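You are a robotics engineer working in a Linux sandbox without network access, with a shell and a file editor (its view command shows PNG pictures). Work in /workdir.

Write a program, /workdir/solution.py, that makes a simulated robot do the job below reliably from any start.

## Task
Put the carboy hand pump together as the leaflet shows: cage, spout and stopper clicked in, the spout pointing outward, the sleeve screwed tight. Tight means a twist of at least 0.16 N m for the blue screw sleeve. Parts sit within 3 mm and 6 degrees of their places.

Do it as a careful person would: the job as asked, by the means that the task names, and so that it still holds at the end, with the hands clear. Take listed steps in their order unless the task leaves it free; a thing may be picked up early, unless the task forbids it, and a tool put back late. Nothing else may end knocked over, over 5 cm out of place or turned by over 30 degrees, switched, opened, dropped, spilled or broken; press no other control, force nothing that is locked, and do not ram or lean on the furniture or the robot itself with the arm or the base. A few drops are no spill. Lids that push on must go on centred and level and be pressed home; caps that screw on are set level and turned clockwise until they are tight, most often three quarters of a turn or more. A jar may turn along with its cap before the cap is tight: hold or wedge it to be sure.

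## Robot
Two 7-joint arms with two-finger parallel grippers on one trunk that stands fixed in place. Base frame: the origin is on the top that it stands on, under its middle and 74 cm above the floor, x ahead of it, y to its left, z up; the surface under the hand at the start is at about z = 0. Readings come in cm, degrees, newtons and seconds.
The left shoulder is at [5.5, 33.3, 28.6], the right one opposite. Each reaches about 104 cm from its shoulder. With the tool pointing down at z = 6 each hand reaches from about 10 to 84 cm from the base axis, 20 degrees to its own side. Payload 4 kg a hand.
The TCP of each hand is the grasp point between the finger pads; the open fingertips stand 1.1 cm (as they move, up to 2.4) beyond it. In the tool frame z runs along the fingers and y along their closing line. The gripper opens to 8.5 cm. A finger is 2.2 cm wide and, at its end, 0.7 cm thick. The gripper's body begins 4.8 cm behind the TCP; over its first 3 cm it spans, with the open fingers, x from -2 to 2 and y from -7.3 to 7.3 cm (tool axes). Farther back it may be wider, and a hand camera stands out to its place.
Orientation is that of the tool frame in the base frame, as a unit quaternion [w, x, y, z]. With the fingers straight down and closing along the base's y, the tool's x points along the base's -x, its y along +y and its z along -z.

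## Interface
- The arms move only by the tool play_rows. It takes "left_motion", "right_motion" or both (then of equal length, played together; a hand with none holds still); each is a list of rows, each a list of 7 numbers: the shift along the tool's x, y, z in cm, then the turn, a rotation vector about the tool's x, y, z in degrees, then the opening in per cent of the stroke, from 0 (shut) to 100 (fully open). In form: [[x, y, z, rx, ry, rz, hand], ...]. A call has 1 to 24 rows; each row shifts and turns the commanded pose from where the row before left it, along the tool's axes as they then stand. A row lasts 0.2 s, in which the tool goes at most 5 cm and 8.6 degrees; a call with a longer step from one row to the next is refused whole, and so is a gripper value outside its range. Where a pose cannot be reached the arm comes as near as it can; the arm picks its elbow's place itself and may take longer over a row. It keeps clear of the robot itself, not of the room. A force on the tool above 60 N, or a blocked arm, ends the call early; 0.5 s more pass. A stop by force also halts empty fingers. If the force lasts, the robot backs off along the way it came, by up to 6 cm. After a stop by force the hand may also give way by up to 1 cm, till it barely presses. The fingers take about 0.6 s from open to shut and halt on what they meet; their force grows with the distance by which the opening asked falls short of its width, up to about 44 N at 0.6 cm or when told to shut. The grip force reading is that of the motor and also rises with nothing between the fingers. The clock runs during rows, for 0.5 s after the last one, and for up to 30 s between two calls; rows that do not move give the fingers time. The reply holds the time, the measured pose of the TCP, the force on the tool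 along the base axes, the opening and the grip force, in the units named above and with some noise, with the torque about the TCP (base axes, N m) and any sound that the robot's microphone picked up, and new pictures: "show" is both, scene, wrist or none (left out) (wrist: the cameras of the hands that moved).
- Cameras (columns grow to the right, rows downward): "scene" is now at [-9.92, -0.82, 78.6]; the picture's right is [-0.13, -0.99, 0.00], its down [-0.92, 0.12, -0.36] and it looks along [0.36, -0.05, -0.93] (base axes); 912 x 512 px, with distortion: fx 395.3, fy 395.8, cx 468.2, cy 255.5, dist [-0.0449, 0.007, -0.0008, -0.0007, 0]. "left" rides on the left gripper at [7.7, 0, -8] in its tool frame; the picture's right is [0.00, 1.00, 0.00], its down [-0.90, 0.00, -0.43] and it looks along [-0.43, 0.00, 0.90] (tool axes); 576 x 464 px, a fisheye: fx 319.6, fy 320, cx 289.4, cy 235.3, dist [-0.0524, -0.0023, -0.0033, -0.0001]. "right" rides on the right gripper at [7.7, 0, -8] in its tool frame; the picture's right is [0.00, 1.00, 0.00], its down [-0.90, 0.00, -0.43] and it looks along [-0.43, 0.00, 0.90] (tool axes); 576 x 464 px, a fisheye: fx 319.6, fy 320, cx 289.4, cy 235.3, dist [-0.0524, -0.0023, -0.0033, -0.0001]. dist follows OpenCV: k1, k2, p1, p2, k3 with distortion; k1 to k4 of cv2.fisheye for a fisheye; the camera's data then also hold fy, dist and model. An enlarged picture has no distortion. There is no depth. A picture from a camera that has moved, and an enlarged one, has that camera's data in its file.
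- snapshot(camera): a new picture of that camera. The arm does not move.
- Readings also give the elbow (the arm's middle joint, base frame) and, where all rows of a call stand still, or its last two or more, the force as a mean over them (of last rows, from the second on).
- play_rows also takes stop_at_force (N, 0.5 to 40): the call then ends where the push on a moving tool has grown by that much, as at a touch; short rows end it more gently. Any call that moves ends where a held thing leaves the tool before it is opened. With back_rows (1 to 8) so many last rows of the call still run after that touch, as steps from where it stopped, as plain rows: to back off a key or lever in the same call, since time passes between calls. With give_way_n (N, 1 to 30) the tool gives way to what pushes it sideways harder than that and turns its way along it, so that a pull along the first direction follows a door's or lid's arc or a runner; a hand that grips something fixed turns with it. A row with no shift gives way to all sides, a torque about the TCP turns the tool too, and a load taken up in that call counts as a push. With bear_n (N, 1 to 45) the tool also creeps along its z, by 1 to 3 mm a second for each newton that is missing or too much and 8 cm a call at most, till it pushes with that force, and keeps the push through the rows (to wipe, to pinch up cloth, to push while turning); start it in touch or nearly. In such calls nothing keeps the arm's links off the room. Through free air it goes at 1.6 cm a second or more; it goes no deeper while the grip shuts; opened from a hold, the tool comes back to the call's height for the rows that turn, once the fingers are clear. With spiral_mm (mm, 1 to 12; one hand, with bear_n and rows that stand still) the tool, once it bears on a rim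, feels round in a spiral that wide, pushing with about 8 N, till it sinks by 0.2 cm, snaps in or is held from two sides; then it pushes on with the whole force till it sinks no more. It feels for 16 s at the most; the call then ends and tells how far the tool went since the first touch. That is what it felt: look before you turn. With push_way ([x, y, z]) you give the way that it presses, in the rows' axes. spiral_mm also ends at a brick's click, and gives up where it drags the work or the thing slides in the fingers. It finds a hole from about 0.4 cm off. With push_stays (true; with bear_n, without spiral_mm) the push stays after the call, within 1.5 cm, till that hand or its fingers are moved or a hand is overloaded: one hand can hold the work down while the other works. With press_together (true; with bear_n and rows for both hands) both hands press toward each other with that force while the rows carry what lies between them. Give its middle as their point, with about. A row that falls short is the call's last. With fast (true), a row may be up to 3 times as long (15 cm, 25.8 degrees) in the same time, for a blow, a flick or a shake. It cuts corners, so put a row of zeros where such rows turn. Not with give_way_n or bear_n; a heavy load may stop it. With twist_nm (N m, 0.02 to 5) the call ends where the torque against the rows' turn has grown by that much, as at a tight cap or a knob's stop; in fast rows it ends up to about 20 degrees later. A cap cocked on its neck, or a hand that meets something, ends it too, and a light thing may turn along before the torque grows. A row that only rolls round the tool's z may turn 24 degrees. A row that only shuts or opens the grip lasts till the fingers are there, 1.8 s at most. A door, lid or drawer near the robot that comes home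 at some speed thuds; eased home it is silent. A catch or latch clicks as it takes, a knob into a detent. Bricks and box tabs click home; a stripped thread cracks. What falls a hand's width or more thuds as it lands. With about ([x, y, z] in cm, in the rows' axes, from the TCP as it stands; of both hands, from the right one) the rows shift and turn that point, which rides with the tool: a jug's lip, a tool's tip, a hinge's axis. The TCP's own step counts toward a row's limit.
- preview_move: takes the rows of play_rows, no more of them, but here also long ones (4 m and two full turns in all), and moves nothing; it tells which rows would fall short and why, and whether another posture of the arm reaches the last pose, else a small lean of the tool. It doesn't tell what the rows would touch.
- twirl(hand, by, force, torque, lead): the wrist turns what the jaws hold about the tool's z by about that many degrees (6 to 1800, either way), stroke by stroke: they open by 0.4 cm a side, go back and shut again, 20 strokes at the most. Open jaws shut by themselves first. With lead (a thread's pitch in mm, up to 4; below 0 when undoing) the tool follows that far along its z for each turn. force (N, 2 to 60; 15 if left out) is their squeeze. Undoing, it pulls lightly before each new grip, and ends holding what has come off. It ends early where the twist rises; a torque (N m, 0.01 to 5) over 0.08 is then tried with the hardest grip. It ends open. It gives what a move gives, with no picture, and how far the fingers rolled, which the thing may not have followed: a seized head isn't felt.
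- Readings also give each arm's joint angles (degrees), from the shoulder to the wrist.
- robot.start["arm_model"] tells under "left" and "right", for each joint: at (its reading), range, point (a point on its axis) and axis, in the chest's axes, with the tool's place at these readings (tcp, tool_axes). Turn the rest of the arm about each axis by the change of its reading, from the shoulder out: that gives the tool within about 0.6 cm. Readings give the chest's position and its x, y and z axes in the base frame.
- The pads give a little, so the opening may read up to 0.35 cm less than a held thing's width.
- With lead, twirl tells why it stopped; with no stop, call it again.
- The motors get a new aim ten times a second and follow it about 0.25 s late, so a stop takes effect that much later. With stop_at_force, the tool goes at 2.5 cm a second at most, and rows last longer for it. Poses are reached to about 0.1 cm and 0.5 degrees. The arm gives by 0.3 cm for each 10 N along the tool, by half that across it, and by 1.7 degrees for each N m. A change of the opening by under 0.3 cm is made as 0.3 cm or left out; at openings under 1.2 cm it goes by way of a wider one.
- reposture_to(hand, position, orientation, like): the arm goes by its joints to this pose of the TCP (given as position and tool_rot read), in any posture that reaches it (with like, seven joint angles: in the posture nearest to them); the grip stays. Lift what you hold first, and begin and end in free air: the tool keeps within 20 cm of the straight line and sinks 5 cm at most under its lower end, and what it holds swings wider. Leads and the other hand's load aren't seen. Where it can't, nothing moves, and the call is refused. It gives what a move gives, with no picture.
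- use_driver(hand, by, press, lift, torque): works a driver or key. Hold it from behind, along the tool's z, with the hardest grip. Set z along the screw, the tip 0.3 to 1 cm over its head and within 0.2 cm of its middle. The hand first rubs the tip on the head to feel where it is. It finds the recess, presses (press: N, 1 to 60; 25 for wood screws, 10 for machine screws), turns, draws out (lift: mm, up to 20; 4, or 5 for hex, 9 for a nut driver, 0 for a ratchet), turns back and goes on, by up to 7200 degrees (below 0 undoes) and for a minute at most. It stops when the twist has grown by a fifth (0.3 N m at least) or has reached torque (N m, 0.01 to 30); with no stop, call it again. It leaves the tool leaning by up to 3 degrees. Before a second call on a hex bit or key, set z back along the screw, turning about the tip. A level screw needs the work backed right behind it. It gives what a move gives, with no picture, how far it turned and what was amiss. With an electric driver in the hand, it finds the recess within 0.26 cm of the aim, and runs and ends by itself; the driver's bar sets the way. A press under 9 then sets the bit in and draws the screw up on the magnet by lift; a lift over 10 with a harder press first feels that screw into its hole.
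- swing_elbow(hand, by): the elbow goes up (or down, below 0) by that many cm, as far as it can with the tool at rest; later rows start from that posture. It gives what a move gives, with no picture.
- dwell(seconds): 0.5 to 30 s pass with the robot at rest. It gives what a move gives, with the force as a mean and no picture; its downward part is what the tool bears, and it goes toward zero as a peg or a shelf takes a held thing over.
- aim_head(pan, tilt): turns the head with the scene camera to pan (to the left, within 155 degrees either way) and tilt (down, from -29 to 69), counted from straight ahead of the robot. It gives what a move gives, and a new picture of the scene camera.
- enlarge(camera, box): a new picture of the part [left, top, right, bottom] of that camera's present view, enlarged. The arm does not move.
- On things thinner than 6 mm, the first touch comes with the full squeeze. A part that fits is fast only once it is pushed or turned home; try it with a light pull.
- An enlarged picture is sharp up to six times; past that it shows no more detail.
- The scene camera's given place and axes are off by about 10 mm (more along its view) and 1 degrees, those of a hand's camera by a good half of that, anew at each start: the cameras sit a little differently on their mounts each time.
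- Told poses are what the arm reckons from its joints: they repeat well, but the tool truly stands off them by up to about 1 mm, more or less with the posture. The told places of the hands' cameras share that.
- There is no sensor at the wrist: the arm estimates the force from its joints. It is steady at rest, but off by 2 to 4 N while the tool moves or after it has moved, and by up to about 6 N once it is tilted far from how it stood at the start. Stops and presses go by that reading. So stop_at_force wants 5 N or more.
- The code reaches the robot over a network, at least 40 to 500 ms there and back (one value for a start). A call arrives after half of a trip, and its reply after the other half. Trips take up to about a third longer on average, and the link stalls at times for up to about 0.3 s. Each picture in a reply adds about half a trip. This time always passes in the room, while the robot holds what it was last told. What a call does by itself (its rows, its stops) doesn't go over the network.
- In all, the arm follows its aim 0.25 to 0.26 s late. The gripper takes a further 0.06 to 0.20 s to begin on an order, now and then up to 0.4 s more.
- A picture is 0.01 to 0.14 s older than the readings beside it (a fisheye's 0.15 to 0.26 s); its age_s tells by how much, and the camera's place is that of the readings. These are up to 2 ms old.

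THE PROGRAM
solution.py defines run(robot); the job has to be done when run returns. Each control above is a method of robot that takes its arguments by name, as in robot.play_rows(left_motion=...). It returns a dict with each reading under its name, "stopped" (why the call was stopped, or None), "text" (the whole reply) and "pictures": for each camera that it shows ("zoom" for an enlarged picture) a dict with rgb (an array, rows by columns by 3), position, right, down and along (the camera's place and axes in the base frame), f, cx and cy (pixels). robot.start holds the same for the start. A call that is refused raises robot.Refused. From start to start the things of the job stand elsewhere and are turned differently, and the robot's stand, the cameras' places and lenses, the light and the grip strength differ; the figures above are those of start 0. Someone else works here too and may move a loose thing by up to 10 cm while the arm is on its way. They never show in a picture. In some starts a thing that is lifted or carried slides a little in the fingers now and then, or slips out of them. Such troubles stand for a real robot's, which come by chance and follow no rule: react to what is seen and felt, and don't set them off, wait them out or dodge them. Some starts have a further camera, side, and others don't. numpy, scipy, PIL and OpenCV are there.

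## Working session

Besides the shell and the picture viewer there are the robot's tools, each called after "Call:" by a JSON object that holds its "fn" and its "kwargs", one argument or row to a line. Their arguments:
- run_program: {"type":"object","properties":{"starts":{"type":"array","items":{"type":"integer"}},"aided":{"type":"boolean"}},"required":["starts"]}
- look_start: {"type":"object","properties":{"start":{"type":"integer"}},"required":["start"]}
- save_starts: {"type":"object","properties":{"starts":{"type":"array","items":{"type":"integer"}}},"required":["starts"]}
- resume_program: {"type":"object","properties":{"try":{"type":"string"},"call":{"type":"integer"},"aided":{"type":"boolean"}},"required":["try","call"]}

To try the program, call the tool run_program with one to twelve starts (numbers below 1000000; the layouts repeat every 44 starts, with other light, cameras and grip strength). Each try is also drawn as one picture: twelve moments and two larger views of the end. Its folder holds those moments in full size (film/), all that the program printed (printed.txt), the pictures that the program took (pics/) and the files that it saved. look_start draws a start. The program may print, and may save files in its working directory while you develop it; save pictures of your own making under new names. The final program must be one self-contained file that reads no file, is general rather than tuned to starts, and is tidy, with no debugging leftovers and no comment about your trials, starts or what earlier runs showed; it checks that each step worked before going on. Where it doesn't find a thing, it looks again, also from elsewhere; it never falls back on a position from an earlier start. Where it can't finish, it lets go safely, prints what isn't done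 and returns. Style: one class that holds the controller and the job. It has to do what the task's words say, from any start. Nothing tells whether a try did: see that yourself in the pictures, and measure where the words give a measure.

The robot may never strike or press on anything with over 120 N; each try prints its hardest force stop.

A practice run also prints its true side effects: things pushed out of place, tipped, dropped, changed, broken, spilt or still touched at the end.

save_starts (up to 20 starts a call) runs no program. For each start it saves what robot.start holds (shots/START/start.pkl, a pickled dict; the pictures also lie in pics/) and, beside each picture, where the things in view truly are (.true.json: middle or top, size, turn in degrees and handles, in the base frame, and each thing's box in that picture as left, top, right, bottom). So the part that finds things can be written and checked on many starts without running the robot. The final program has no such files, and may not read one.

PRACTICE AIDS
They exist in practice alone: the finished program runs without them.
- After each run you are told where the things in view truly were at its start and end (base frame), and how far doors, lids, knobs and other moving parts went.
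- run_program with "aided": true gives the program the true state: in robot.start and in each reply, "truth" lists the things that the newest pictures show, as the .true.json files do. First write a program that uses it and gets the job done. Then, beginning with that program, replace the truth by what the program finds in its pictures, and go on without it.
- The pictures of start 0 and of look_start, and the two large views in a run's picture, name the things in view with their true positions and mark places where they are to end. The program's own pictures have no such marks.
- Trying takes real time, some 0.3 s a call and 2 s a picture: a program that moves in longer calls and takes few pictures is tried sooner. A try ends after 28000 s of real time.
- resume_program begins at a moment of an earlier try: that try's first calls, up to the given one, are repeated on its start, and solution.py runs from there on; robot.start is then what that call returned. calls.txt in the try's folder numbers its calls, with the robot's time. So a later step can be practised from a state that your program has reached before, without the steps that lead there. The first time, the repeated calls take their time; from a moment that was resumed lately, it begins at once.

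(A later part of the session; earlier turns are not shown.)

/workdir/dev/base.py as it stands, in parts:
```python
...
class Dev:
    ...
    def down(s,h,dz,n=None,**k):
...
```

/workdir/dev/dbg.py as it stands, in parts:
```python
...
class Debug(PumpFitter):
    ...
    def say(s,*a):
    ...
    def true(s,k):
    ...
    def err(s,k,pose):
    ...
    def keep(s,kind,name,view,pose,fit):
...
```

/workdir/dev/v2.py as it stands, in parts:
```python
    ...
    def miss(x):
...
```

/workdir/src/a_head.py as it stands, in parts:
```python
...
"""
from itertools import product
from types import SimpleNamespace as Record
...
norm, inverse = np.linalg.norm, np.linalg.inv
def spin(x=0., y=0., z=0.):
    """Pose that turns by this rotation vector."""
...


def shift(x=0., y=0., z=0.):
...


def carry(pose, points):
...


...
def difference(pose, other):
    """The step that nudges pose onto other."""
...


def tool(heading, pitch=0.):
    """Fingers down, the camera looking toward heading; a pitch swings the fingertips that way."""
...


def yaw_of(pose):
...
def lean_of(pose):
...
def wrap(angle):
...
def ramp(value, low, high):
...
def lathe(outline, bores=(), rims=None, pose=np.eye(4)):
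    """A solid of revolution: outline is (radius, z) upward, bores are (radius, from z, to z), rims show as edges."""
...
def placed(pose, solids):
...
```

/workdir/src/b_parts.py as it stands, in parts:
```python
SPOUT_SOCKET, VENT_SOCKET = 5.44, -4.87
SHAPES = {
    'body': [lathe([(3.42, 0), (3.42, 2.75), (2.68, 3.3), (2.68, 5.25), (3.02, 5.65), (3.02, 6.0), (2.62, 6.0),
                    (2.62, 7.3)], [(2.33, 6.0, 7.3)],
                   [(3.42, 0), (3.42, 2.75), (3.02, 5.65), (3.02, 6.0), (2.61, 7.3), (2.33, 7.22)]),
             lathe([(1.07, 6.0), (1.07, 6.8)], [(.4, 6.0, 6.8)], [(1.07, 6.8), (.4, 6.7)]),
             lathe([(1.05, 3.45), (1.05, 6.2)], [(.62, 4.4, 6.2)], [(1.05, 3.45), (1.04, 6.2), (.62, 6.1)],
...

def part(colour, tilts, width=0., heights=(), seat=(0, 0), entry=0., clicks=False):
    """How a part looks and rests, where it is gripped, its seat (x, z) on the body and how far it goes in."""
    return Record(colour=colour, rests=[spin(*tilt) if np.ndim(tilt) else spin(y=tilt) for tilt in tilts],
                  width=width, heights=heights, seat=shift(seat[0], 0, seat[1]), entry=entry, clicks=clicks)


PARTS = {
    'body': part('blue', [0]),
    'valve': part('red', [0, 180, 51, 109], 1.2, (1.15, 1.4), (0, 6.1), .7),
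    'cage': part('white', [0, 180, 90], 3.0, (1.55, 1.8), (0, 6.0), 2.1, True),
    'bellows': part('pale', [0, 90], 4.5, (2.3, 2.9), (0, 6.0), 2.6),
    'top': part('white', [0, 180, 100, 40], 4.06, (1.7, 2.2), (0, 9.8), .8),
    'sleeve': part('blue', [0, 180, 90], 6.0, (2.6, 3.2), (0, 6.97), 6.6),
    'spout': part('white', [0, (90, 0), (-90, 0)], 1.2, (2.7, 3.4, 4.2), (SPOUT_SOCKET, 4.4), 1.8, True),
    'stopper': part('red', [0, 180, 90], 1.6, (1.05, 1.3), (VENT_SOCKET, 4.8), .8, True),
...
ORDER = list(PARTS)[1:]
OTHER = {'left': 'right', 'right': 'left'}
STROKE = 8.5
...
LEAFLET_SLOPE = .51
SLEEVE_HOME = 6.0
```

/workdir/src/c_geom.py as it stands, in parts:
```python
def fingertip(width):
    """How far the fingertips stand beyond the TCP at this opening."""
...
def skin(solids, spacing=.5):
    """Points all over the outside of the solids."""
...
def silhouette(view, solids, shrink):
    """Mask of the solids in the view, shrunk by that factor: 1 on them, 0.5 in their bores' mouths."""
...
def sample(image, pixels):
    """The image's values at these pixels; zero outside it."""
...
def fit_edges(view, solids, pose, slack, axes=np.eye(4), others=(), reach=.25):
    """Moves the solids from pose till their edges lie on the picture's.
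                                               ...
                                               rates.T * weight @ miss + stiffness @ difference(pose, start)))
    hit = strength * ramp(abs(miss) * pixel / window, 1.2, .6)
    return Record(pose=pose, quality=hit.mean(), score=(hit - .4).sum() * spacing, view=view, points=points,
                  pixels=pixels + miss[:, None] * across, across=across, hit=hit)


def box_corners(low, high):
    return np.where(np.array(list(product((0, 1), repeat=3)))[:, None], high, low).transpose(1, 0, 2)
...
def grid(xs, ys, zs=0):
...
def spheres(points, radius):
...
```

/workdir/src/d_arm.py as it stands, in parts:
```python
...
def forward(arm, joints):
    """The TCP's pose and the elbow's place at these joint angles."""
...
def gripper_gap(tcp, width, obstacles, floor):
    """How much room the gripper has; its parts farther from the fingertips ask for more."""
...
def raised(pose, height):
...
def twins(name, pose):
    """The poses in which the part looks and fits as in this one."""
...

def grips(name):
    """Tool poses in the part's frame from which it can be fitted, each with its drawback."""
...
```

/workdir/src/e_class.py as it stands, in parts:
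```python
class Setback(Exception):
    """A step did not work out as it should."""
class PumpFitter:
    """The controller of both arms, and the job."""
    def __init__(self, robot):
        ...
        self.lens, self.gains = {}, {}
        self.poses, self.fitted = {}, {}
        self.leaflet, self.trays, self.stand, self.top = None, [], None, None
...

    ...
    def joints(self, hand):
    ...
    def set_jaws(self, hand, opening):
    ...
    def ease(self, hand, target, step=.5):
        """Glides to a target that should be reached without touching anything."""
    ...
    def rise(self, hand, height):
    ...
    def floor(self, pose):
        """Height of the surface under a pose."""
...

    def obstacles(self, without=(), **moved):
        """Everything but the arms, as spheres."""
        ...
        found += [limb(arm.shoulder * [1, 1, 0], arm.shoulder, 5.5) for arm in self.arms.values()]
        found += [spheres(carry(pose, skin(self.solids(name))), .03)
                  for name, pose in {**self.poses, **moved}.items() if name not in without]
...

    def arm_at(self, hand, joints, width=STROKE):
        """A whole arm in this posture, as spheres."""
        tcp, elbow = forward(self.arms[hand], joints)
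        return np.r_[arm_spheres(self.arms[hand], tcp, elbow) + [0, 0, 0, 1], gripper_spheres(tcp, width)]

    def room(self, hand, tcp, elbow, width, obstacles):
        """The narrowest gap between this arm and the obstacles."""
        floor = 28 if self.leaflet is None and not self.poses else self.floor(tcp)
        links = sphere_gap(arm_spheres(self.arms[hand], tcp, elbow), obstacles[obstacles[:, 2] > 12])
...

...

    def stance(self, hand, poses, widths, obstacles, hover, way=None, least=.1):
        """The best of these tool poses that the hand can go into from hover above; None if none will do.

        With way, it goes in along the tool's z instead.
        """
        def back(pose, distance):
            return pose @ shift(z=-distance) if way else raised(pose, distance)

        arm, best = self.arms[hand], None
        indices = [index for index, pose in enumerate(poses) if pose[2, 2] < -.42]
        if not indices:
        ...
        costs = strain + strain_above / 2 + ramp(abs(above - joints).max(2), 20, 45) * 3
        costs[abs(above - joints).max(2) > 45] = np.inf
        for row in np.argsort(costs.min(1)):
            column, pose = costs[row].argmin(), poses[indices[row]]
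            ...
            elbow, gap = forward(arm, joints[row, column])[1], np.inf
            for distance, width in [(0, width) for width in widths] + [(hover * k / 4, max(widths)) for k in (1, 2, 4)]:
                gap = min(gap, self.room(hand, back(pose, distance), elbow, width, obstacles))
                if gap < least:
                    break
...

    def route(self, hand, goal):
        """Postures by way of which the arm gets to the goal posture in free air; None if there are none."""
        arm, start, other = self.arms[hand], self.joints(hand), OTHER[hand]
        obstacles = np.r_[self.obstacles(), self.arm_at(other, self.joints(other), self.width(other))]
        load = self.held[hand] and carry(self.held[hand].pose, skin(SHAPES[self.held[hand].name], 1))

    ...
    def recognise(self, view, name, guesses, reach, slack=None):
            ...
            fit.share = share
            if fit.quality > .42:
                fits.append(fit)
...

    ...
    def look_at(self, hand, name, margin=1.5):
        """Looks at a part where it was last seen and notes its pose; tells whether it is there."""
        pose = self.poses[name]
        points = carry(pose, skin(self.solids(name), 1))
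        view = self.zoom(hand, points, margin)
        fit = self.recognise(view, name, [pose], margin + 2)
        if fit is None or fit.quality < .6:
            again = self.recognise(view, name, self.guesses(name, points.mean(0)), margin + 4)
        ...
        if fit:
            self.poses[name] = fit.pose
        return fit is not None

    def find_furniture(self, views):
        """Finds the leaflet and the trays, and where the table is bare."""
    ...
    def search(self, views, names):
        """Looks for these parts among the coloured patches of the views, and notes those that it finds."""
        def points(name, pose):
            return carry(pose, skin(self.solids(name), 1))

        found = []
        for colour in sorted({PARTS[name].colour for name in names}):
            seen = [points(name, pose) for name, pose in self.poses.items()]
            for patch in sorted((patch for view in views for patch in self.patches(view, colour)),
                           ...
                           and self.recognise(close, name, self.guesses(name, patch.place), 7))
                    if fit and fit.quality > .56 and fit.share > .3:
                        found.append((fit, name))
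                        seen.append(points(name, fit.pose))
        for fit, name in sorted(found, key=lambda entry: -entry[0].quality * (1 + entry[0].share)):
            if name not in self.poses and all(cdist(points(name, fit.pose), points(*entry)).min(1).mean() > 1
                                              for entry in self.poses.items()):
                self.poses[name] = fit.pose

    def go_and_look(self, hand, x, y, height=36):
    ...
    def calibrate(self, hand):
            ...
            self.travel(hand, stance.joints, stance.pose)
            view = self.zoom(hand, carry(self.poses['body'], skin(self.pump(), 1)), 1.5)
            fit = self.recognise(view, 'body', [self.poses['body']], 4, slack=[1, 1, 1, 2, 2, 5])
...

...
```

View /workdir/m.png

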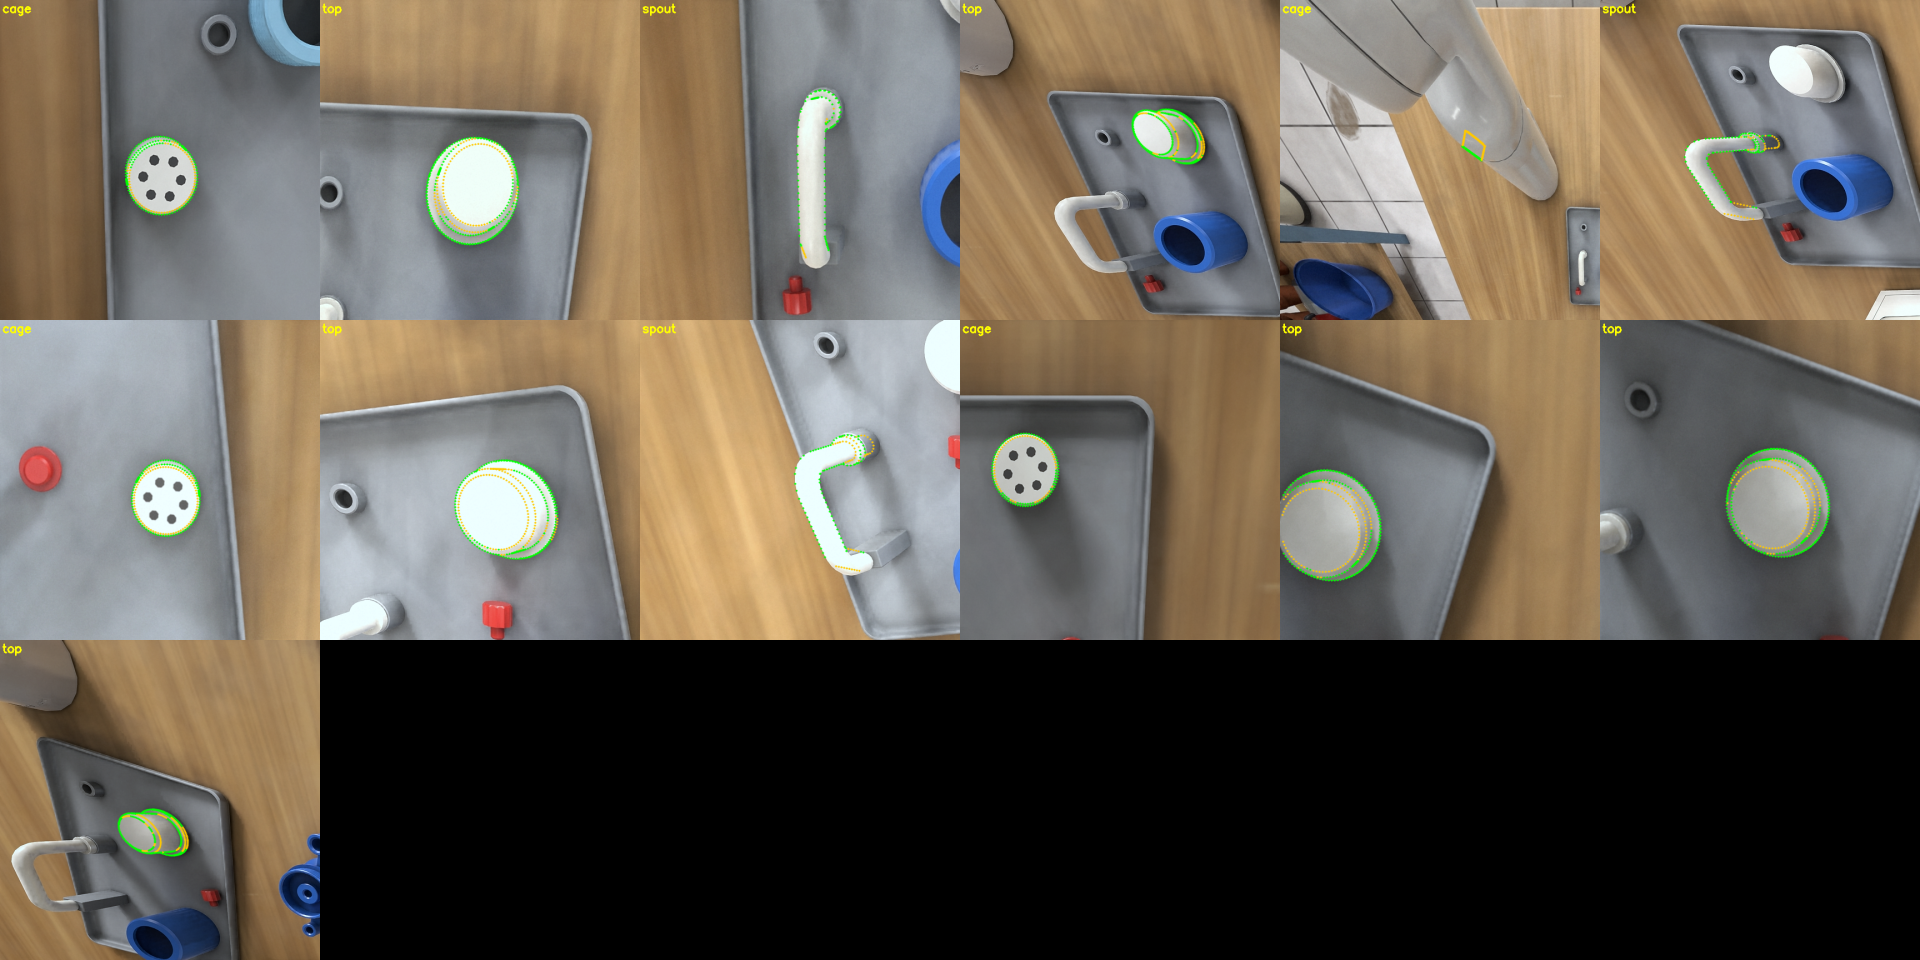

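```bash
cd /workdir; python3 - <<'E'
s=open('src/c_geom.py').read()
s=s.replace('''    hit = strength * ramp(abs(miss) * pixel / window, 1.2, .6)
    return Record(pose=pose, quality=hit.mean(), score=(hit - .4).sum() * spacing, view=view, points=points,
                  pixels=pixels + miss[:, None] * across, across=across, hit=hit)
''','''    hit = strength * ramp(abs(miss) * pixel / window, 1.2, .6)
    shape = silhouette(view, placed(pose, solids), 1)
    trust = np.where(sample(shape, pixels[:, None] + across[:, None] * [[-3], [3]]).min(1) < .25, 1, .2)
    return Record(pose=pose, quality=np.average(hit, weights=trust), score=(hit - .5 * trust).sum() * spacing,
                  view=view, points=points, pixels=pixels + miss[:, None] * across, across=across, hit=hit)
''')
s+='''SKINS = {name: skin(solids) for name, solids in SHAPES.items()}
SPOUT_STAND = np.r_[skin([lathe([(1, 0), (1, 1.8)]), lathe([(.75, 0), (.75, .9)], pose=shift(-6.2))]),
                    grid([5.6, 6.4, 7.2], [-1, 0, 1], np.arange(0, 4.7, .5))]


'''
open('src/c_geom.py','w').write(s)
s=open('src/d_arm.py').read()
a=s.index('def grips(name)')
s=s[:a]+'''@cache
def grips(name, fitting=True):
    """Tool poses in the part's frame, each with its drawback: those for fitting it, or those for turning it over."""
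    spec, found = PARTS[name], []
    surface = spheres(skin(SHAPES[name], .25), 0)
    tip, middle = fingertip(spec.width), spec.heights[-1] + .3
    for side in (0, 180, 90, 270) if name == 'spout' else (0,):
        for pitch, height, offset in product(range(-60, 61, 15), spec.heights, (.5, .1, -.3)):
            if pitch or offset == .5:
                found.append((abs(pitch) / 30 + (height - spec.heights[0]) / 2 + .5 - offset + (side % 180 > 0),
                              shift(z=height) @ tool(side, pitch) @ shift(-offset * np.sign(pitch), 0, -tip)))
        for pitch, depth in product(range(-180, 180, 15), () if fitting else (.9, .4)):
            found.append((1.9 - depth, shift(z=middle) @ tool(side, pitch) @ shift(z=depth - tip)))
    return sorted((entry for entry in found if gripper_gap(entry[1], spec.width + .2, surface, -np.inf) > -.03),
                  key=lambda entry: entry[0])


def steadying(name):
    """Tool poses in the body's frame that steady the pump while this part goes on, and the width they pinch."""
    if name == 'stopper':
        return [shift(SPOUT_SOCKET, 0, height) @ tool(heading, pitch) @ shift(z=-fingertip(1.2))
                for height in (7.8, 8.8) for heading, pitch in ((180, 15), (180, 30), (0, -30))], 1.2
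    return [shift(VENT_SOCKET, 0, 4.7) @ tool(0, pitch) @ shift(z=.8 - fingertip(1.6)) for pitch in (45, 35, 52)], 1.6


def sleeve_grips(body, height):
    """Upright tool poses round the sleeve when its lower end is at this height."""
    return [body @ shift(z=height + 2.8) @ tool(heading) @ shift(z=-fingertip(6)) for heading in range(0, 360, 15)]


'''
open('src/d_arm.py','w').write(s)
s=open('src/a_head.py').read()
s=s.replace("from itertools import product","from functools import cache\nfrom itertools import product")
open('src/a_head.py','w').write(s)
s=open('src/e_class.py').read()
s=s.replace('''    def obstacles(self, without=(), **moved):''','''    def surface(self, name, pose=None):
        """Points all over a loose part, or over the pump as far as it is built."""
        extra = [carry(seat, SKINS[each]) for each, seat in self.fitted.items() if name == 'body']
        return carry(self.poses[name] if pose is None else pose, np.vstack([SKINS[name], *extra]))

    def obstacles(self, without=(), **moved):''')
s=s.replace('''spheres(carry(pose, skin(self.solids(name))), .03)''','''spheres(self.surface(name, pose), .03)''')
s=s.replace('''        def points(name, pose):
            return carry(pose, skin(self.solids(name), 1))

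''','').replace("seen = [points(name, pose) for name, pose in self.poses.items()]","seen = [self.surface(name) for name in self.poses]").replace("seen.append(points(name, fit.pose))","seen.append(self.surface(name, fit.pose))")
s=s.replace('''all(cdist(points(name, fit.pose), points(*entry)).min(1).mean() > 1
                                              for entry in self.poses.items()):
                self.poses[name] = fit.pose
''','''all(
                    cdist(self.surface(name, fit.pose), self.surface(each)).min(1).mean() > 1 for each in self.poses):
                self.note_pose(name, fit.pose)
''')
s=s.replace("points = carry(pose, skin(self.solids(name), 1))","points = self.surface(name)").replace("carry(self.poses['body'], skin(self.pump(), 1))","self.surface('body')")
s=s.replace('''        if fit:
            self.poses[name] = fit.pose
        return fit is not None
''','''        if fit is None:
            del self.poses[name]
            raise Setback(f'the {name} is not where it was')
        self.note_pose(name, fit.pose)
        return difference(pose, fit.pose)

    def note_pose(self, name, pose):
        self.poses[name] = pose
        if name == 'spout' and lean_of(pose) < 10:
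            self.stand = pose
''').replace("notes its pose; tells whether it is there.","notes its pose; tells how far off that is.")
s=s.replace("def stance(self, hand, poses, widths, obstacles, hover, way=None, least=.1):","def stance(self, hand, poses, widths, obstacles, hover, along=False, roll=0, least=.1):")
s=s.replace('''        With way, it goes in along the tool's z instead.''','''        With along, it goes in along the tool's z instead; with roll, the wrist must be able to turn on by that much.''').replace("if way else raised","if along else raised")
s=s.replace("if pose[2, 2] < -.42]","if pose[2, 2] < -.42 and abs(pose[2, 1]) < .2]")
s=s.replace('''        costs[abs(above - joints).max(2) > 45] = np.inf
''','''        costs[(abs(above - joints).max(2) > 45) | (abs(joints[..., 6] + roll * arm.signs[6]) > 166)] = np.inf
''')
s=s.replace('''            for distance, width in [(0, width) for width in widths] + [(hover * k / 4, max(widths)) for k in (1, 2, 4)]:
                gap = min(gap, self.room(hand, back(pose, distance), elbow, width, obstacles))
''','''            for tcp, width in [(pose, width) for width in widths] + [(back(pose, hover / k), widths[0]) for k in (4, 2, 1)]:
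                gap = min(gap, self.room(hand, tcp, elbow, width, obstacles))
''')
s=s.replace("if fit and fit.quality > .56 and fit.share > .3:","if fit and fit.quality > .62 and fit.share > .3:").replace("if fit.quality > .42:","if fit.quality > .5:").replace("fit.quality < .6:","fit.quality < .72:")
s=s.replace("self.floor = ","self.floor = ").replace("floor = 28 if self.leaflet is None and not self.poses else self.floor(tcp)","floor = 28 if self.top is None else self.floor(tcp)")
open('src/e_class.py','w').write(s)
E
cat > src/f_job.py <<'E'
    # Planning

    def picking(self, hand, name, grip, obstacles):
        """The stance in which the hand takes the part with this grip; None if there is none."""
        spec, pose = PARTS[name], self.poses[name]
        hover = max(4, self.surface(name)[:, 2].max() - carry(pose @ grip, [0, 0, fingertip(spec.width)])[2] + 2.5)
        return self.stance(hand, [twin @ grip for twin in twins(name, pose)], [spec.width + 1.3, spec.width + .3],
                           obstacles, hover)

    def steadier(self, hand, name, body, obstacles):
        """The stance in which this hand steadies the pump; None if there is none."""
        poses, width = steadying(name)
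        return self.stance(hand, [body @ pose for pose in poses], [width + 1.6], obstacles, 6, along=True)

    def placing(self, hand, name, grip, turn, memory):
        """The stance in which the hand seats the part once the pump is turned by turn; None if there is none."""
        spec, body = PARTS[name], self.poses['body'] @ spin(z=turn)
        if (hand, turn) not in memory:
            obstacles, hold = self.obstacles([name], body=body), None
            if name in STEADIED:
                hold = self.steadier(OTHER[hand], name, body, np.r_[obstacles, self.parked(hand)])
            other = hold and self.arm_at(OTHER[hand], hold.joints, 3, hold.pose) + [0, 0, 0, .6]
            memory[hand, turn] = hold, np.r_[obstacles, self.parked(OTHER[hand]) if hold is None else other]
        hold, obstacles = memory[hand, turn]
        if name in STEADIED and hold is None:
            return None
        stance = self.stance(hand, [twin @ grip for twin in twins(name, body @ spec.seat)],
                             [spec.width + .9, spec.width + .1], obstacles, spec.entry + 3)
        if stance:
            stance.hold, stance.turn = hold, turn
            stance.cost += (hold.cost if hold else 0) + (turn != 0) * (1 + abs(turn) / 180)
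        return stance

    def plan(self, name):
        """The best way to take the part and seat it in one go; None if there is none."""
        obstacles = {hand: np.r_[self.obstacles(), self.parked(OTHER[hand])] for hand in OTHER}
        turns = sorted(range(-165, 181, 15), key=abs) if name in STEADIED else [0]
        best, memory = Record(cost=np.inf), {}
        for (drawback, grip), hand in product(grips(name), OTHER):
            pick = drawback < best.cost and self.picking(hand, name, grip, obstacles[hand])
            for turn in turns if pick else ():
                if drawback + pick.cost + (turn != 0) >= best.cost:
                    break
                place = self.placing(hand, name, grip, turn, memory)
                if place and drawback + pick.cost + place.cost < best.cost:
                    best = Record(cost=drawback + pick.cost + place.cost, hand=hand, grip=grip, pick=pick, turn=turn)
        return best if np.isfinite(best.cost) else None

    def free_spots(self, name, near):
        """Resting poses for the part at free places on the table, the upright and the near ones first."""
        if name == 'spout' and self.stand is not None:
            yield self.stand
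        obstacles, size = self.obstacles([name]), np.ptp(SKINS[name], axis=0).max() / 2
        obstacles, spots = obstacles[obstacles[:, 2] < 12], []
        for place in sorted(grid(np.arange(18, 66, 2.), np.arange(-44, 45, 2.)), key=lambda spot: norm(spot - near)):
            gap = (norm(obstacles[:, :2] - place[:2], axis=1) - obstacles[:, 3]).min()
            if (gap > size + 3 and all(norm(place - spot) > 9 for spot in spots)
                    and all(self.on_table(place + offset) for offset in grid([-6, 6], [-6, 6]))):
                spots.append(place)
        for low, high in ((0, 10), (60, 120)):
            for place in spots[:8] if name != 'spout' or low else ():
                yield from (pose for pose in self.guesses(name, place)[::1] if low <= lean_of(pose) < high
                            and (low == 0 or round(yaw_of(pose @ spin(y=-90))) % 45 == 0))

    def plans_from(self, name, pose):
        """Whether the part could be fitted in one go if it rested in this pose."""
        now, self.poses[name] = self.poses[name], pose
        plan, self.poses[name] = self.plan(name), now
        return plan is not None

    # Handling parts

    def pick(self, hand, name, grip, stance):
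        spec = PARTS[name]
        self.park(OTHER[hand])
        self.set_jaws(hand, spec.width + 1.3)
        self.travel(hand, stance.above, stance.hover)
        self.look_at(hand, name)
        twin = twins(name, self.poses[name])[stance.index]
        target, hover = twin @ grip, stance.hover[2, 3] - stance.pose[2, 3]
        change = difference(stance.pose, target)
        if norm(change[:3]) > .6 or norm(change[3:]) > 8:
            raise Setback(f'the {name} has moved')
        self.glide(hand, raised(target, hover))
        self.ease(hand, target)
        self.set_jaws(hand, 0)
        del self.poses[name]
        if abs(self.width(hand) - spec.width) > .35:
            raise Setback(f'the fingers missed the {name}')
        pose = inverse(self.tcp(hand)) @ twin
        self.held[hand] = Record(name=name, pose=shift(y=-carry(pose, [0, 0, spec.heights[-1]])[1]) @ pose)
        self.glide(hand, raised(self.tcp(hand), hover), 1)
        self.check_hold(hand)

    def check_hold(self, hand):
        """Makes sure that the hand still has its part, and sees how it sits in the fingers."""
        load = self.held[hand]
        if abs(self.width(hand) - PARTS[load.name].width) > .45:
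            raise Setback(f'the {load.name} has slipped')
        tcp = self.tcp(hand)
        pose = tcp @ load.pose
        fit = self.fit_held(self.zoom(hand, carry(pose, SKINS[load.name]), .9), load.name, pose)
        if fit is None:
            raise Setback(f'the {load.name} does not sit right in the fingers')
        load.pose = inverse(tcp) @ fit.pose

    def fit_held(self, view, name, pose):
        """The fit of a part between the fingers: as it was gripped or, if that does not match, slid or swung."""
        best = fit_edges(view, SHAPES[name], pose, [.3, .1, .06, .3, 1, .3], view.tcp, reach=.15)
        pivot = view.tcp @ shift(z=fingertip(view.width) - .6)
        starts = [(0, 0, 0)] if best.quality > .8 else product((0, -.5, .5), (0, .5), (0, -15, 15))
        for x, z, swing in starts:
            start = pivot @ shift(x, 0, z) @ spin(y=swing) @ inverse(pivot) @ pose
            fit = fit_edges(view, SHAPES[name], start, [.6, .1, .6, 1, 15, 2], view.tcp, reach=.3)
            if fit.quality > best.quality + .06:
                best = fit
        return best if best.quality > .5 else None

    def let_go(self, hand, height, along=False):
        """Opens the fingers a little and draws the hand back."""
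        self.set_jaws(hand, self.width(hand) + 1)
        self.held[hand] = None
        self.glide(hand, self.tcp(hand) @ shift(z=-height) if along else raised(self.tcp(hand), height), 1.5)

    def put_down(self, hand, goal):
        """Sets the held part down in this resting pose, if the hand can; tells whether it did."""
        name, width = self.held[hand].name, self.width(hand)
        stance = self.stance(hand, [twin @ inverse(self.held[hand].pose) for twin in twins(name, goal)],
                             [width + 1, width + .1], np.r_[self.obstacles(), self.parked(OTHER[hand])], 5)
        if stance is None:
            return False
        self.travel(hand, stance.above, stance.hover)
        self.check_hold(hand)
        target = twins(name, goal)[stance.index] @ inverse(self.held[hand].pose)
        self.glide(hand, raised(target, 2.5))
        self.glide(hand, raised(target, -.05), .2, stop_at_force=6)
        self.let_go(hand, 7)
        self.poses[name] = goal
        self.look_at(hand, name)
        return True

    def relay(self, name):
        """Moves the part to a pose from which it can be fitted, or at least turns it further upright."""
        lean, spec = lean_of(self.poses[name]), PARTS[name]
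        clutter = {hand: np.r_[self.obstacles([name]), self.parked(OTHER[hand])] for hand in OTHER}
        own = spheres(self.surface(name), .03)
        picks = [(drawback + pick.cost, hand, grip, pick)
                 for (drawback, grip), hand in product(grips(name, False), OTHER)
                 for pick in [self.picking(hand, name, grip, np.r_[clutter[hand], own])] if pick]
        picks.sort(key=lambda entry: entry[0])
        for goal in self.free_spots(name, self.poses[name][:3, 3]) if picks else ():
            for _, hand, grip, pick in picks:
                if self.stance(hand, [twin @ grip for twin in twins(name, goal)], [spec.width + 1], clutter[hand], 5,
                               least=.15):
                    if lean_of(goal) > lean - 45 and not self.plans_from(name, goal):
                        break
                    self.pick(hand, name, grip, pick)
                    if not self.put_down(hand, goal):
                        raise Setback(f'the {name} cannot be set down as planned')
                    return
        raise Setback(f'there is no way to take the {name}')

    def steady(self, hand, name, stance):
        """Pinches the pump so that it stays put while the other hand works."""
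        poses, width = steadying(name)
        self.set_jaws(hand, width + 1.6)
        self.travel(hand, stance.above, stance.hover)
        change = self.look_at(hand, 'body')
        if norm(change[:3]) > 1 or abs(change[5]) > 12:
            raise Setback('the body has moved')
        target = self.poses['body'] @ poses[stance.index]
        self.glide(hand, target @ shift(z=-5))
        self.ease(hand, target)
        self.set_jaws(hand, 0)
        if abs(self.width(hand) - width) > .35:
            raise Setback('the steadying hand missed its hold')

    def press(self, hand, limit):
        """Pushes down harder and harder till something snaps in; tells whether it did."""
        snaps = self.snaps
        for force in range(12, limit + 1, 6):
            self.bear_down(hand, force)
            if self.snaps > snaps:
                break
        self.rise(hand, .03 * force)
        return self.snaps > snaps

    def press_with_tips(self, name):
        """Presses a part home with shut fingertips; tells whether it snapped in."""
        top = self.poses['body'] @ PARTS[name].seat @ shift(*PRESS_POINTS[name])
        options = []
        for hand in OTHER:
            if self.opening[hand]:
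                other = self.parked(OTHER[hand]) if self.opening[OTHER[hand]] else self.arm_now(OTHER[hand])
                poses = [top @ shift(z=.4 + abs(pitch) / 50) @ tool(heading, pitch) @ shift(z=-fingertip(0))
                         for pitch in (0, 20, -20) for heading in range(0, 360, 15)]
                options.append((hand, self.stance(hand, poses, [0], np.r_[self.obstacles(), other], 3)))
        hand, stance = min(options, key=lambda option: option[1].cost if option[1] else np.inf)
        if stance is None:
            raise Setback(f'no hand can press on the {name}')
        if self.opening[OTHER[hand]]:
            self.park(OTHER[hand])
        self.travel(hand, stance.above, stance.hover)
        change = self.look_at(hand, 'body')
        if norm(change[:3]) > 1:
            raise Setback('the body has moved')
        self.set_jaws(hand, 0)
        target = shift(*change[:2]) @ stance.pose
        self.glide(hand, raised(target, .8))
        self.glide(hand, raised(target, -1), .2, stop_at_force=6)
        snapped = self.press(hand, 45)
        self.rise(hand, 4)
        self.set_jaws(hand, 4)
        return snapped

    def carry_to_pump(self, hand):
        """Brings the held part above its seat; gives the stance."""
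        name = self.held[hand].name
        for _ in range(3):
            stance = self.placing(hand, name, inverse(self.held[hand].pose), 0, {})
            if stance is None:
                break
            self.travel(hand, stance.above, stance.hover)
            change = self.look_at(hand, 'body')
            if norm(change[:3]) < .8 and abs(change[5]) < 8:
                return stance
        raise Setback(f'the {name} cannot be brought to its seat')

    def insert(self, hand, stance):
        """Lines the held part up with its seat by sight and lowers it in, feeling for the hole if it catches."""
        load = self.held[hand]
        spec = PARTS[load.name]
        for attempt in range(3):
            for height in (spec.entry + 1.2, spec.entry + .5):
                self.check_hold(hand)
                self.look_at(hand, 'body')
                seat = twins(load.name, self.poses['body'] @ spec.seat)[stance.index]
                self.glide(hand, raised(seat @ inverse(load.pose), height), .7)
            target = seat @ inverse(load.pose)
            self.glide(hand, raised(target, spec.entry + .3))
            self.glide(hand, raised(target, -.2), .15, stop_at_force=6)
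            if attempt and self.tcp(hand)[2, 3] - target[2, 3] > spec.slack:
                self.bear_down(hand, 9, np.zeros((2, 6)), spiral_mm=2 + attempt)
            if self.tcp(hand)[2, 3] - target[2, 3] < spec.slack:
                return
            self.glide(hand, raised(target, spec.entry + 1.2), .5)
        raise Setback(f'the {load.name} does not go in')

    def seat_error(self, hand, name):
        """How far a part on the pump is seen to be from its seat, in the body's axes."""
        seat = self.fitted[name]
        self.look_at(hand, 'body')
        body = self.poses['body']
        view = self.zoom(hand, carry(body @ seat, SKINS[name]), 1.2)
        others = [solid for each, pose in {'body': np.eye(4), **self.fitted}.items() if each != name
                  for solid in placed(body @ pose, SHAPES[each])]
        slack = [.05, .05, .5, 2, 2, 10 if name == 'spout' else .1]
        fit = max((fit_edges(view, SHAPES[name], raised(body @ seat, height), slack, others=others)
                   for height in (0, .35, .7)), key=lambda each: each.quality)
        return difference(PARTS[name].seat, inverse(body) @ fit.pose), fit.quality

    # Turning the sleeve and the pump

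    def grip_sleeve(self, hand, stance):
        self.set_jaws(hand, 7.6)
        self.travel(hand, stance.above, stance.hover)
        change = self.look_at(hand, 'body')
        if norm(change[:3]) > 1 or abs(change[5]) > 12:
            raise Setback('the body has moved')
        target = shift(*change[:2]) @ stance.pose
        self.glide(hand, raised(target, 5))
        self.ease(hand, target)

    def close_on_sleeve(self, hand):
        self.set_jaws(hand, 0)
        if abs(self.width(hand) - PARTS['sleeve'].width) > .35:
            raise Setback('the fingers missed the sleeve')

    @staticmethod
    def rolls(angle, step=20):
        """Rows that roll the tool by this angle: clockwise from above, when it points down."""
        count = int(abs(angle) / step) + 1
        return np.tile([0, 0, 0, 0, 0, angle / count], (count, 1))

    def twist(self, angle):
        """Turns the sleeve clockwise with one hand, by this angle or a part of it; gives both turns as seen."""
        poses, around = sleeve_grips(self.poses['body'], self.fitted['sleeve'][2, 3]), self.obstacles(['body'])
        for roll in angle * np.array([1, .6, .3]):
            options = []
            for hand in OTHER:
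                clear = [pose for pose in poses if all(gripper_gap(pose @ spin(z=part), 7.6, around, 0) > .5
                                                       for part in np.linspace(0, roll, 7))]
                stance = self.stance(hand, clear, [7.6], np.r_[self.obstacles(), self.parked(OTHER[hand])], 5.5,
                                     roll=roll)
                if stance:
                    options.append((stance.cost + norm(self.tcp(hand)[:3, 3] - stance.pose[:3, 3]) / 40, hand, stance))
            if options:
                break
        else:
            raise Setback('no hand can turn the sleeve')
        _, hand, stance = min(options, key=lambda option: option[0])
        self.park(OTHER[hand])
        self.grip_sleeve(hand, stance)
        self.close_on_sleeve(hand)
        if self.tight:
            self.play(hand, self.rolls(roll, 10))
        else:
            self.bear_down(hand, 7, self.rolls(roll))
        self.let_go(hand, 5.5)
        before = self.poses['body']
        self.poses['body'] = before @ spin(z=-roll * self.tight)
        self.look_at(hand, 'body')
        followed = (yaw_of(before) - yaw_of(self.poses['body']) - roll / 2 + 180) % 360 - 180 + roll / 2
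        if not self.tight:
            self.run_down(roll - followed)
        return roll, followed

    def run_down(self, angle):
        """Notes that the sleeve went on by this angle."""
        self.fitted['sleeve'] = shift(z=max(SLEEVE_HOME, self.fitted['sleeve'][2, 3] - angle / 360 * THREAD_PITCH))

    def turn_pump(self, yaw):
        """Turns the pump on the table by its sleeve; clockwise only while that is not tight."""
        for _ in range(8):
            angle = wrap(yaw_of(self.poses['body']) - yaw)
            if abs(angle) < 7:
                return
            self.twist(angle if self.tight else min(angle % 360, 270))
        raise Setback('the pump does not turn')

    def tightening(self, turn):
        """The hands and stances for tightening once the pump is turned by turn; None if there are none."""
        body, options = self.poses['body'] @ spin(z=turn), []
        obstacles, poses = self.obstacles(body=body), sleeve_grips(body, self.fitted['sleeve'][2, 3])
        for hand in OTHER:
            hold = self.steadier(OTHER[hand], 'sleeve', body, np.r_[obstacles, self.parked(hand)])
            if hold:
                around = np.r_[obstacles, self.arm_at(OTHER[hand], hold.joints, 3, hold.pose) + [0, 0, 0, .6]]
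                start = self.stance(hand, poses[14:15], [7.6], around, 5.5, roll=TIGHTENING_STROKE)
                if start and self.stance(hand, poses[10:11], [7.6], around, 5.5):
                    options.append(Record(cost=hold.cost + start.cost + (turn != 0), hand=hand, hold=hold,
                                          start=start, turn=turn))
        return min(options, key=lambda option: option.cost, default=None)

    def wind_up(self, hand):
        """One stroke against the steadying hand, which gauges the twist; tells whether the sleeve came tight."""
        other, loads, turned = OTHER[hand], [], 0
        across = self.poses['body'][:3, 1]
        self.close_on_sleeve(hand)
        self.rise(hand, -.12)
        idle = self.force(other) @ across
        while turned < TIGHTENING_STROKE:
            step = 4 if loads and loads[-1] > 1.5 or not loads else 10
            self.play(hand, self.rolls(step))
            turned += step
            loads.append(self.force(other) @ across - idle)
            if loads[-1] > TIGHT_PUSH:
                break
        self.set_jaws(hand, 7.6)
        self.run_down(turned)
        if loads[-1] <= TIGHT_PUSH:
            self.play(hand, self.rolls(-turned))
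            self.rise(hand, .12)
        return loads[-1] > TIGHT_PUSH

    def screw_sleeve(self):
        """Runs the sleeve down till the body turns along, then tightens it against the other hand."""
        for _ in range(8):
            roll, followed = self.twist(270)
            if followed > roll / 3 and self.fitted['sleeve'][2, 3] < SLEEVE_HOME + .5:
                break
        for _ in range(3):
            options = filter(None, map(self.tightening, range(0, 360, 15)))
            plan = min(options, key=lambda option: option.cost, default=None)
            if plan is None:
                raise Setback('the hands cannot get at the pump together')
            if plan.turn:
                self.turn_pump(yaw_of(self.poses['body']) + plan.turn)
            plan = self.tightening(0)
            if plan:
                break
        else:
            raise Setback('the pump does not stand right for tightening')
        hand, other = plan.hand, OTHER[plan.hand]
        self.park(hand)
        self.steady(other, 'sleeve', plan.hold)
        self.grip_sleeve(hand, plan.start)
        tight = any(self.wind_up(hand) for _ in range(25))
        self.rise(hand, 5.5)
        self.let_go(other, 6, along=True)
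        self.fitted['sleeve'] = shift(z=SLEEVE_HOME)
        error, _ = self.seat_error(hand, 'sleeve')
        if not tight or error[2] + PARTS['sleeve'].seat[2, 3] > SLEEVE_HOME + .3:
            raise Setback('the sleeve does not screw home')
        self.tight = True

    # The job

    def fetch(self, name):
        """Takes the part up in a grip that it can be seated with; gives the hand."""
        for _ in range(5):
            plan = self.plan(name)
            if plan is None:
                self.relay(name)
            elif plan.turn:
                self.turn_pump(yaw_of(self.poses['body']) + plan.turn)
            else:
                self.pick(plan.hand, name, plan.grip, plan.pick)
                return plan.hand
        raise Setback(f'the {name} cannot be taken up')

    def fit(self, name):
        """Takes a part to its seat and leaves it there."""
        spec, hand = PARTS[name], self.fetch(name)
        stance = self.carry_to_pump(hand)
        if stance.hold:
            self.steady(OTHER[hand], name, stance.hold)
        snaps = self.snaps
        self.insert(hand, stance)
        if stance.hold and self.snaps == snaps:
            self.press(hand, 36)
        self.let_go(hand, max(4, np.ptp(SKINS[name][:, 2]) - spec.heights[0] + 2))
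        self.fitted[name] = spec.seat
        self.clicked[name] = self.snaps > snaps
        if stance.hold:
            self.let_go(OTHER[hand], 6, along=True)
        self.seat_error(hand, name)

    def step(self, name):
        """Does what is still to do for one part."""
        missing = [each for each in PARTS if each not in self.poses and each not in self.fitted]
        if missing:
            self.survey(missing)
        if 'body' not in self.poses or name not in self.poses and name not in self.fitted:
            raise Setback('it or the body is not to be seen')
        if name not in self.fitted:
            self.fit(name)
        if name == 'sleeve':
            self.screw_sleeve()
        if PARTS[name].clicks and not self.clicked[name]:
            self.clicked[name] = self.press_with_tips(name)
            if not self.clicked[name]:
                raise Setback('it does not click in')

    def free_hands(self):
        """Sets down whatever the hands hold, opens them and lifts them clear."""
        for hand in sorted(OTHER, key=lambda each: self.held[each] is not None):
            load = self.held[hand]
            if load and self.width(hand) > .5:
                self.rise(hand, max(0, 15 - carry(self.tcp(hand) @ load.pose, SKINS[load.name])[:, 2].min()))
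                self.park(OTHER[hand])
                place = self.tcp(hand)[:3, 3] * [1, 1, 0]
                if not any(self.put_down(hand, goal) for goal in self.free_spots(load.name, place)):
                    raise Setback(f'there is no place to set the {load.name} down')
            elif self.tcp(hand)[2, 3] < 17:
                self.set_jaws(hand, max(self.opening[hand], self.width(hand) + 1))
                self.glide(hand, self.tcp(hand) @ shift(z=-3), 1, stop_at_force=15)
                self.rise(hand, max(0, 17 - self.tcp(hand)[2, 3]))
            self.held[hand] = None
            self.set_jaws(hand, max(self.opening[hand], 4))

    def persist(self, what, action, tries):
        """Does the action, starting afresh after each setback; tells whether it got done."""
        for _ in range(tries):
            try:
                action()
                return True
            except Setback as trouble:
                print(f'{what}: {trouble}')
            try:
                self.free_hands()
            except Setback as trouble:
                print(f'{what}: {trouble}')
        return False

    def get_ready(self):
        """Lifts the hands over the leaflet, finds the body and calibrates both cameras on it."""
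        for hand in OTHER:
            if self.top is None:
                self.rise(hand, max(0, 35 - self.tcp(hand)[2, 3]))
        self.survey(['body'])
        if 'body' not in self.poses or self.leaflet is None:
            raise Setback('the body or the leaflet is not to be seen')
        for hand in OTHER:
            if not self.mount[hand].any():
                self.calibrate(hand)

    def work(self):
        todo = list(ORDER)
        if self.persist('looking round', self.get_ready, 4):
            while todo and self.persist(todo[0], lambda: self.step(todo[0]), 8):
                todo.pop(0)
        self.persist('drawing back', lambda: [self.park(hand) for hand in OTHER], 2)
        print(f'Not done: {", ".join(todo)}.' if todo else 'The pump is put together.')


def run(robot):
    PumpFitter(robot).work()
E
python3 - <<'E'
s=open('/workdir/src/b_parts.py').read()
s=s.replace("entry=0., clicks=False):","entry=0., slack=.3, clicks=False):").replace("entry=entry, clicks","entry=entry, slack=slack, clicks")
s=s.replace("2.1, True)","2.1, .4, True)").replace("1.8, True)","1.8, 1., True)").replace(".8, True)",".8, .45, True)")
s=s.replace("SLEEVE_HOME = 6.0\n","SLEEVE_HOME = 6.0\nTHREAD_PITCH = .3\nTIGHTENING_STROKE = 60\nTIGHT_PUSH = 6.5\nSTEADIED = 'spout', 'stopper'\nPRESS_POINTS = {'cage': (0, 0, 2.6), 'spout': (1.2, 0, 8.1), 'stopper': (0, 0, 2)}\n")
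open('/workdir/src/b_parts.py','w').write(s)
s=open('/workdir/src/e_class.py').read()
s=s.replace('''    def arm_at(self, hand, joints, width=STROKE):
        """A whole arm in this posture, as spheres."""
        tcp, elbow = forward(self.arms[hand], joints)
''','''    def arm_at(self, hand, joints, width=STROKE, pose=None):
        """A whole arm in this posture, as spheres; pose is the exact place of its tool."""
        tcp, elbow = forward(self.arms[hand], joints)
        tcp = tcp if pose is None else pose
''').replace('''    def room(self''','''    def arm_now(self, hand):
        return self.arm_at(hand, self.joints(hand), self.width(hand))

    def room(self''').replace('''        arm, start, other = self.arms[hand], self.joints(hand), OTHER[hand]
        obstacles = np.r_[self.obstacles(), self.arm_at(other, self.joints(other), self.width(other))]
''','''        arm, start = self.arms[hand], self.joints(hand)
        obstacles = np.r_[self.obstacles(), self.arm_now(OTHER[hand])]
''').replace("self.poses, self.fitted = {}, {}","self.poses, self.fitted, self.clicked = {}, {}, {}")
open('/workdir/src/e_class.py','w').write(s)
s=open('/workdir/dev/dbg.py').read()
s+='''    def plan(s,name):
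        t=_time.process_time(); p=super().plan(name)
        s.say('PLAN',name,p and (p.hand,f'cost {p.cost:.1f} turn {p.turn} pitch {180-lean_of(p.grip):.0f}',p.grip[:3,3],f'heading {yaw_of(p.pick.pose@spin(y=180)):.0f} lean {180-lean_of(p.pick.pose):.0f}'),f'{_time.process_time()-t:.1f}s')
        return p
    def fit_held(s,view,name,pose):
        f=super().fit_held(view,name,pose); I=inverse(view.tcp)
        s.say(f'held#{view.k}',name,f'w {view.width}',f and (difference(I@pose,I@f.pose),f'q {f.quality:.2f}',s.err(name,f.pose)))
        s.keep('held',name,view,f.pose if f else pose,f); s.log[-1]['prior']=pose
        return f
    def glide(s,hand,target,step=2.,**o):
        r=super().glide(hand,target,step,**o); d=difference(target,s.tcp(hand))
        if o or norm(d[:3])>.25: s.say('glide',hand,o,'off',d[:3],'F',s.force(hand),'w',s.width(hand))
        return r
    def bear_down(s,hand,force,*a,**o):
        z=s.tcp(hand)[:3,3]; r=super().bear_down(hand,force,*a,**o); s.say('bear',hand,force,o,'moved',s.tcp(hand)[:3,3]-z,'F',s.force(hand),'other',s.force(OTHER[hand])); return r
    def seat_error(s,hand,name):
        r=super().seat_error(hand,name); t=s.truth.get(name); b=s.true('body')
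        s.say('SEAT',name,r,t and ('true',carry(inverse(b),t['centre']),t['tilt'],'yaw',wrap(t['yaw']-s.truth['body']['yaw']),'bodytilt',s.truth['body']['tilt'])); return r
    def twist(s,angle):
        r=super().twist(angle); s.say('TWIST',angle,r,s.fitted['sleeve'][2,3],s.truth.get('sleeve',{}).get('centre')); return r
    def play(s,hand,steps,**o):
        r=super().play(hand,steps,**o)
        if getattr(s,'winding',0) and len(steps)==1 and steps[0][5]>1: s.winding.append((round(float(steps[0][5])),round(float(s.force(OTHER[hand])@s.poses['body'][:3,1]),1),s.state[hand+'_wrist_torque'][2]))
        return r
    def wind_up(s,hand):
        s.winding=[0]; r=super().wind_up(hand); s.say('WIND',r,s.winding[1:]); s.winding=0; return r
    def free_hands(s):
        s.say('SETBACK'); super().free_hands()
import builtins
def run(robot):
    d=Debug(robot)
    def pr(*a): builtins.print(f'[{d.n}]',*a); d.say('PRINT',*a)
    globals()['print']=lambda *a,**k: builtins.print(*a,**k) if k else pr(*a)
    try: d.work()
    except Exception: print(traceback.format_exc()[-900:])
    pickle.dump(d.log,open('log.pkl','wb'))
'''
open('/workdir/dev/dbg.py','w').write(s)
E
cat > mk.sh <<'E'
#!/bin/bash
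cd /workdir; cat src/*.py dev/dbg.py > solution.py; python3 -c "import solution"
E
chmod +x mk.sh; ./mk.sh
cat > dev/pl.py <<'E'
# offline check of the planner on true layouts
from rp import *
import time
H={'valve':2,'cage':2.6,'bellows':4.6,'top':3.7,'sleeve':5.3,'stopper':2}
def layout(st):
    T={}
    for f in glob.glob(f'/workdir/shots/{st}/pics/*.true.json'):
        for t in json.load(open(f))['things']: T[t['name'] if 'tray' in t['name'] else t['name'].split()[-1]]=t
    d=PumpFitter(Record(start=pickle.load(open(f'/workdir/shots/{st}/start.pkl','rb'))))
    for k,t in T.items():
        c=np.array(t['centre'],float) if 'centre' in t else None
        if k=='body': d.poses[k]=shift(c[0],c[1],0)@spin(z=t['yaw'])@shift(-.415)
        elif k=='spout': d.note_pose(k,shift(c[0],c[1],.5)@spin(z=t['yaw'])@shift(-3.15))
        elif k in H: d.poses[k]=shift(*c)@spin(z=t['yaw']+90)@spin(y=t['tilt'])@shift(z=-H[k]/2)
        elif 'tray' in k: d.trays.append(shift(c[0],c[1])@spin(z=t['yaw']+90))
        elif k=='leaflet': d.leaflet=shift(c[0],c[1])@spin(z=t['yaw']+90)@shift(-9.65)
    d.top=np.ones((200,280),np.uint8)
    return d
if __name__=='__main__':
  for st in map(int,sys.argv[1:]):
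    d=layout(st); out=[]; t=time.time()
    for k in ORDER:
        if k in d.poses:
            p=d.plan(k)
            out.append(f"{k[:3]}:"+(f"{p.hand[0]}{p.cost:.1f}/{np.degrees(np.arctan2(p.grip[0,2],-p.grip[2,2])):.0f}"+(f"/t{p.turn}" if p.turn else '') if p else 'NONE'))
            if p and p.turn: d.poses['body']=d.poses['body']@spin(z=p.turn)
            del d.poses[k]
        d.fitted[k]=PARTS[k].seat
        if k=='sleeve':
            d.fitted[k]=shift(z=6); o=list(filter(None,map(d.tightening,range(0,360,15)))); p=min(o,key=lambda o:o.cost,default=None)
            out.append(f'tight:{len(o)}'+(f"{p.hand[0]}{p.cost:.1f}@{wrap(yaw_of(d.poses['body'])+p.turn):.0f}" if p else ''))
            if p: d.poses['body']=d.poses['body']@spin(z=p.turn)
    print(st,' '.join(out),f'{time.time()-t:.0f}s',flush=True)
E
cd dev; export OMP_NUM_THREADS=1; (python3 pl.py 0 1 2 3 4 5 6 7 > /tmp/a.txt 2>&1 &  python3 pl.py 8 9 10 12 13 15 20 21 >/tmp/b.txt 2>&1; wait); cat /tmp/a.txt /tmp/b.txt
```

```text
Traceback (most recent call last):
  File "/workdir/dev/pl.py", line 2, in <module>
    from rp import *
  File "/workdir/dev/rp.py", line 5, in <module>
    for f in sorted(glob.glob('/workdir/src/*.py')): exec(compile(open(f).read(),f,'exec'))
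                                                          ~~~~~~~^^^^^^^^^^^^^^^^^^^^^^^^^
  File "/workdir/src/f_job.py", line 3
    def picking(self, hand, name, grip, obstacles):
IndentationError: unexpected indent
Traceback (most recent call last):
  File "/workdir/dev/pl.py", line 2, in <module>
    from rp import *
  File "/workdir/dev/rp.py", line 5, in <module>
    for f in sorted(glob.glob('/workdir/src/*.py')): exec(compile(open(f).read(),f,'exec'))
                                                          ~~~~~~~^^^^^^^^^^^^^^^^^^^^^^^^^
  File "/workdir/src/f_job.py", line 3
    def picking(self, hand, name, grip, obstacles):
IndentationError: unexpected indent
```

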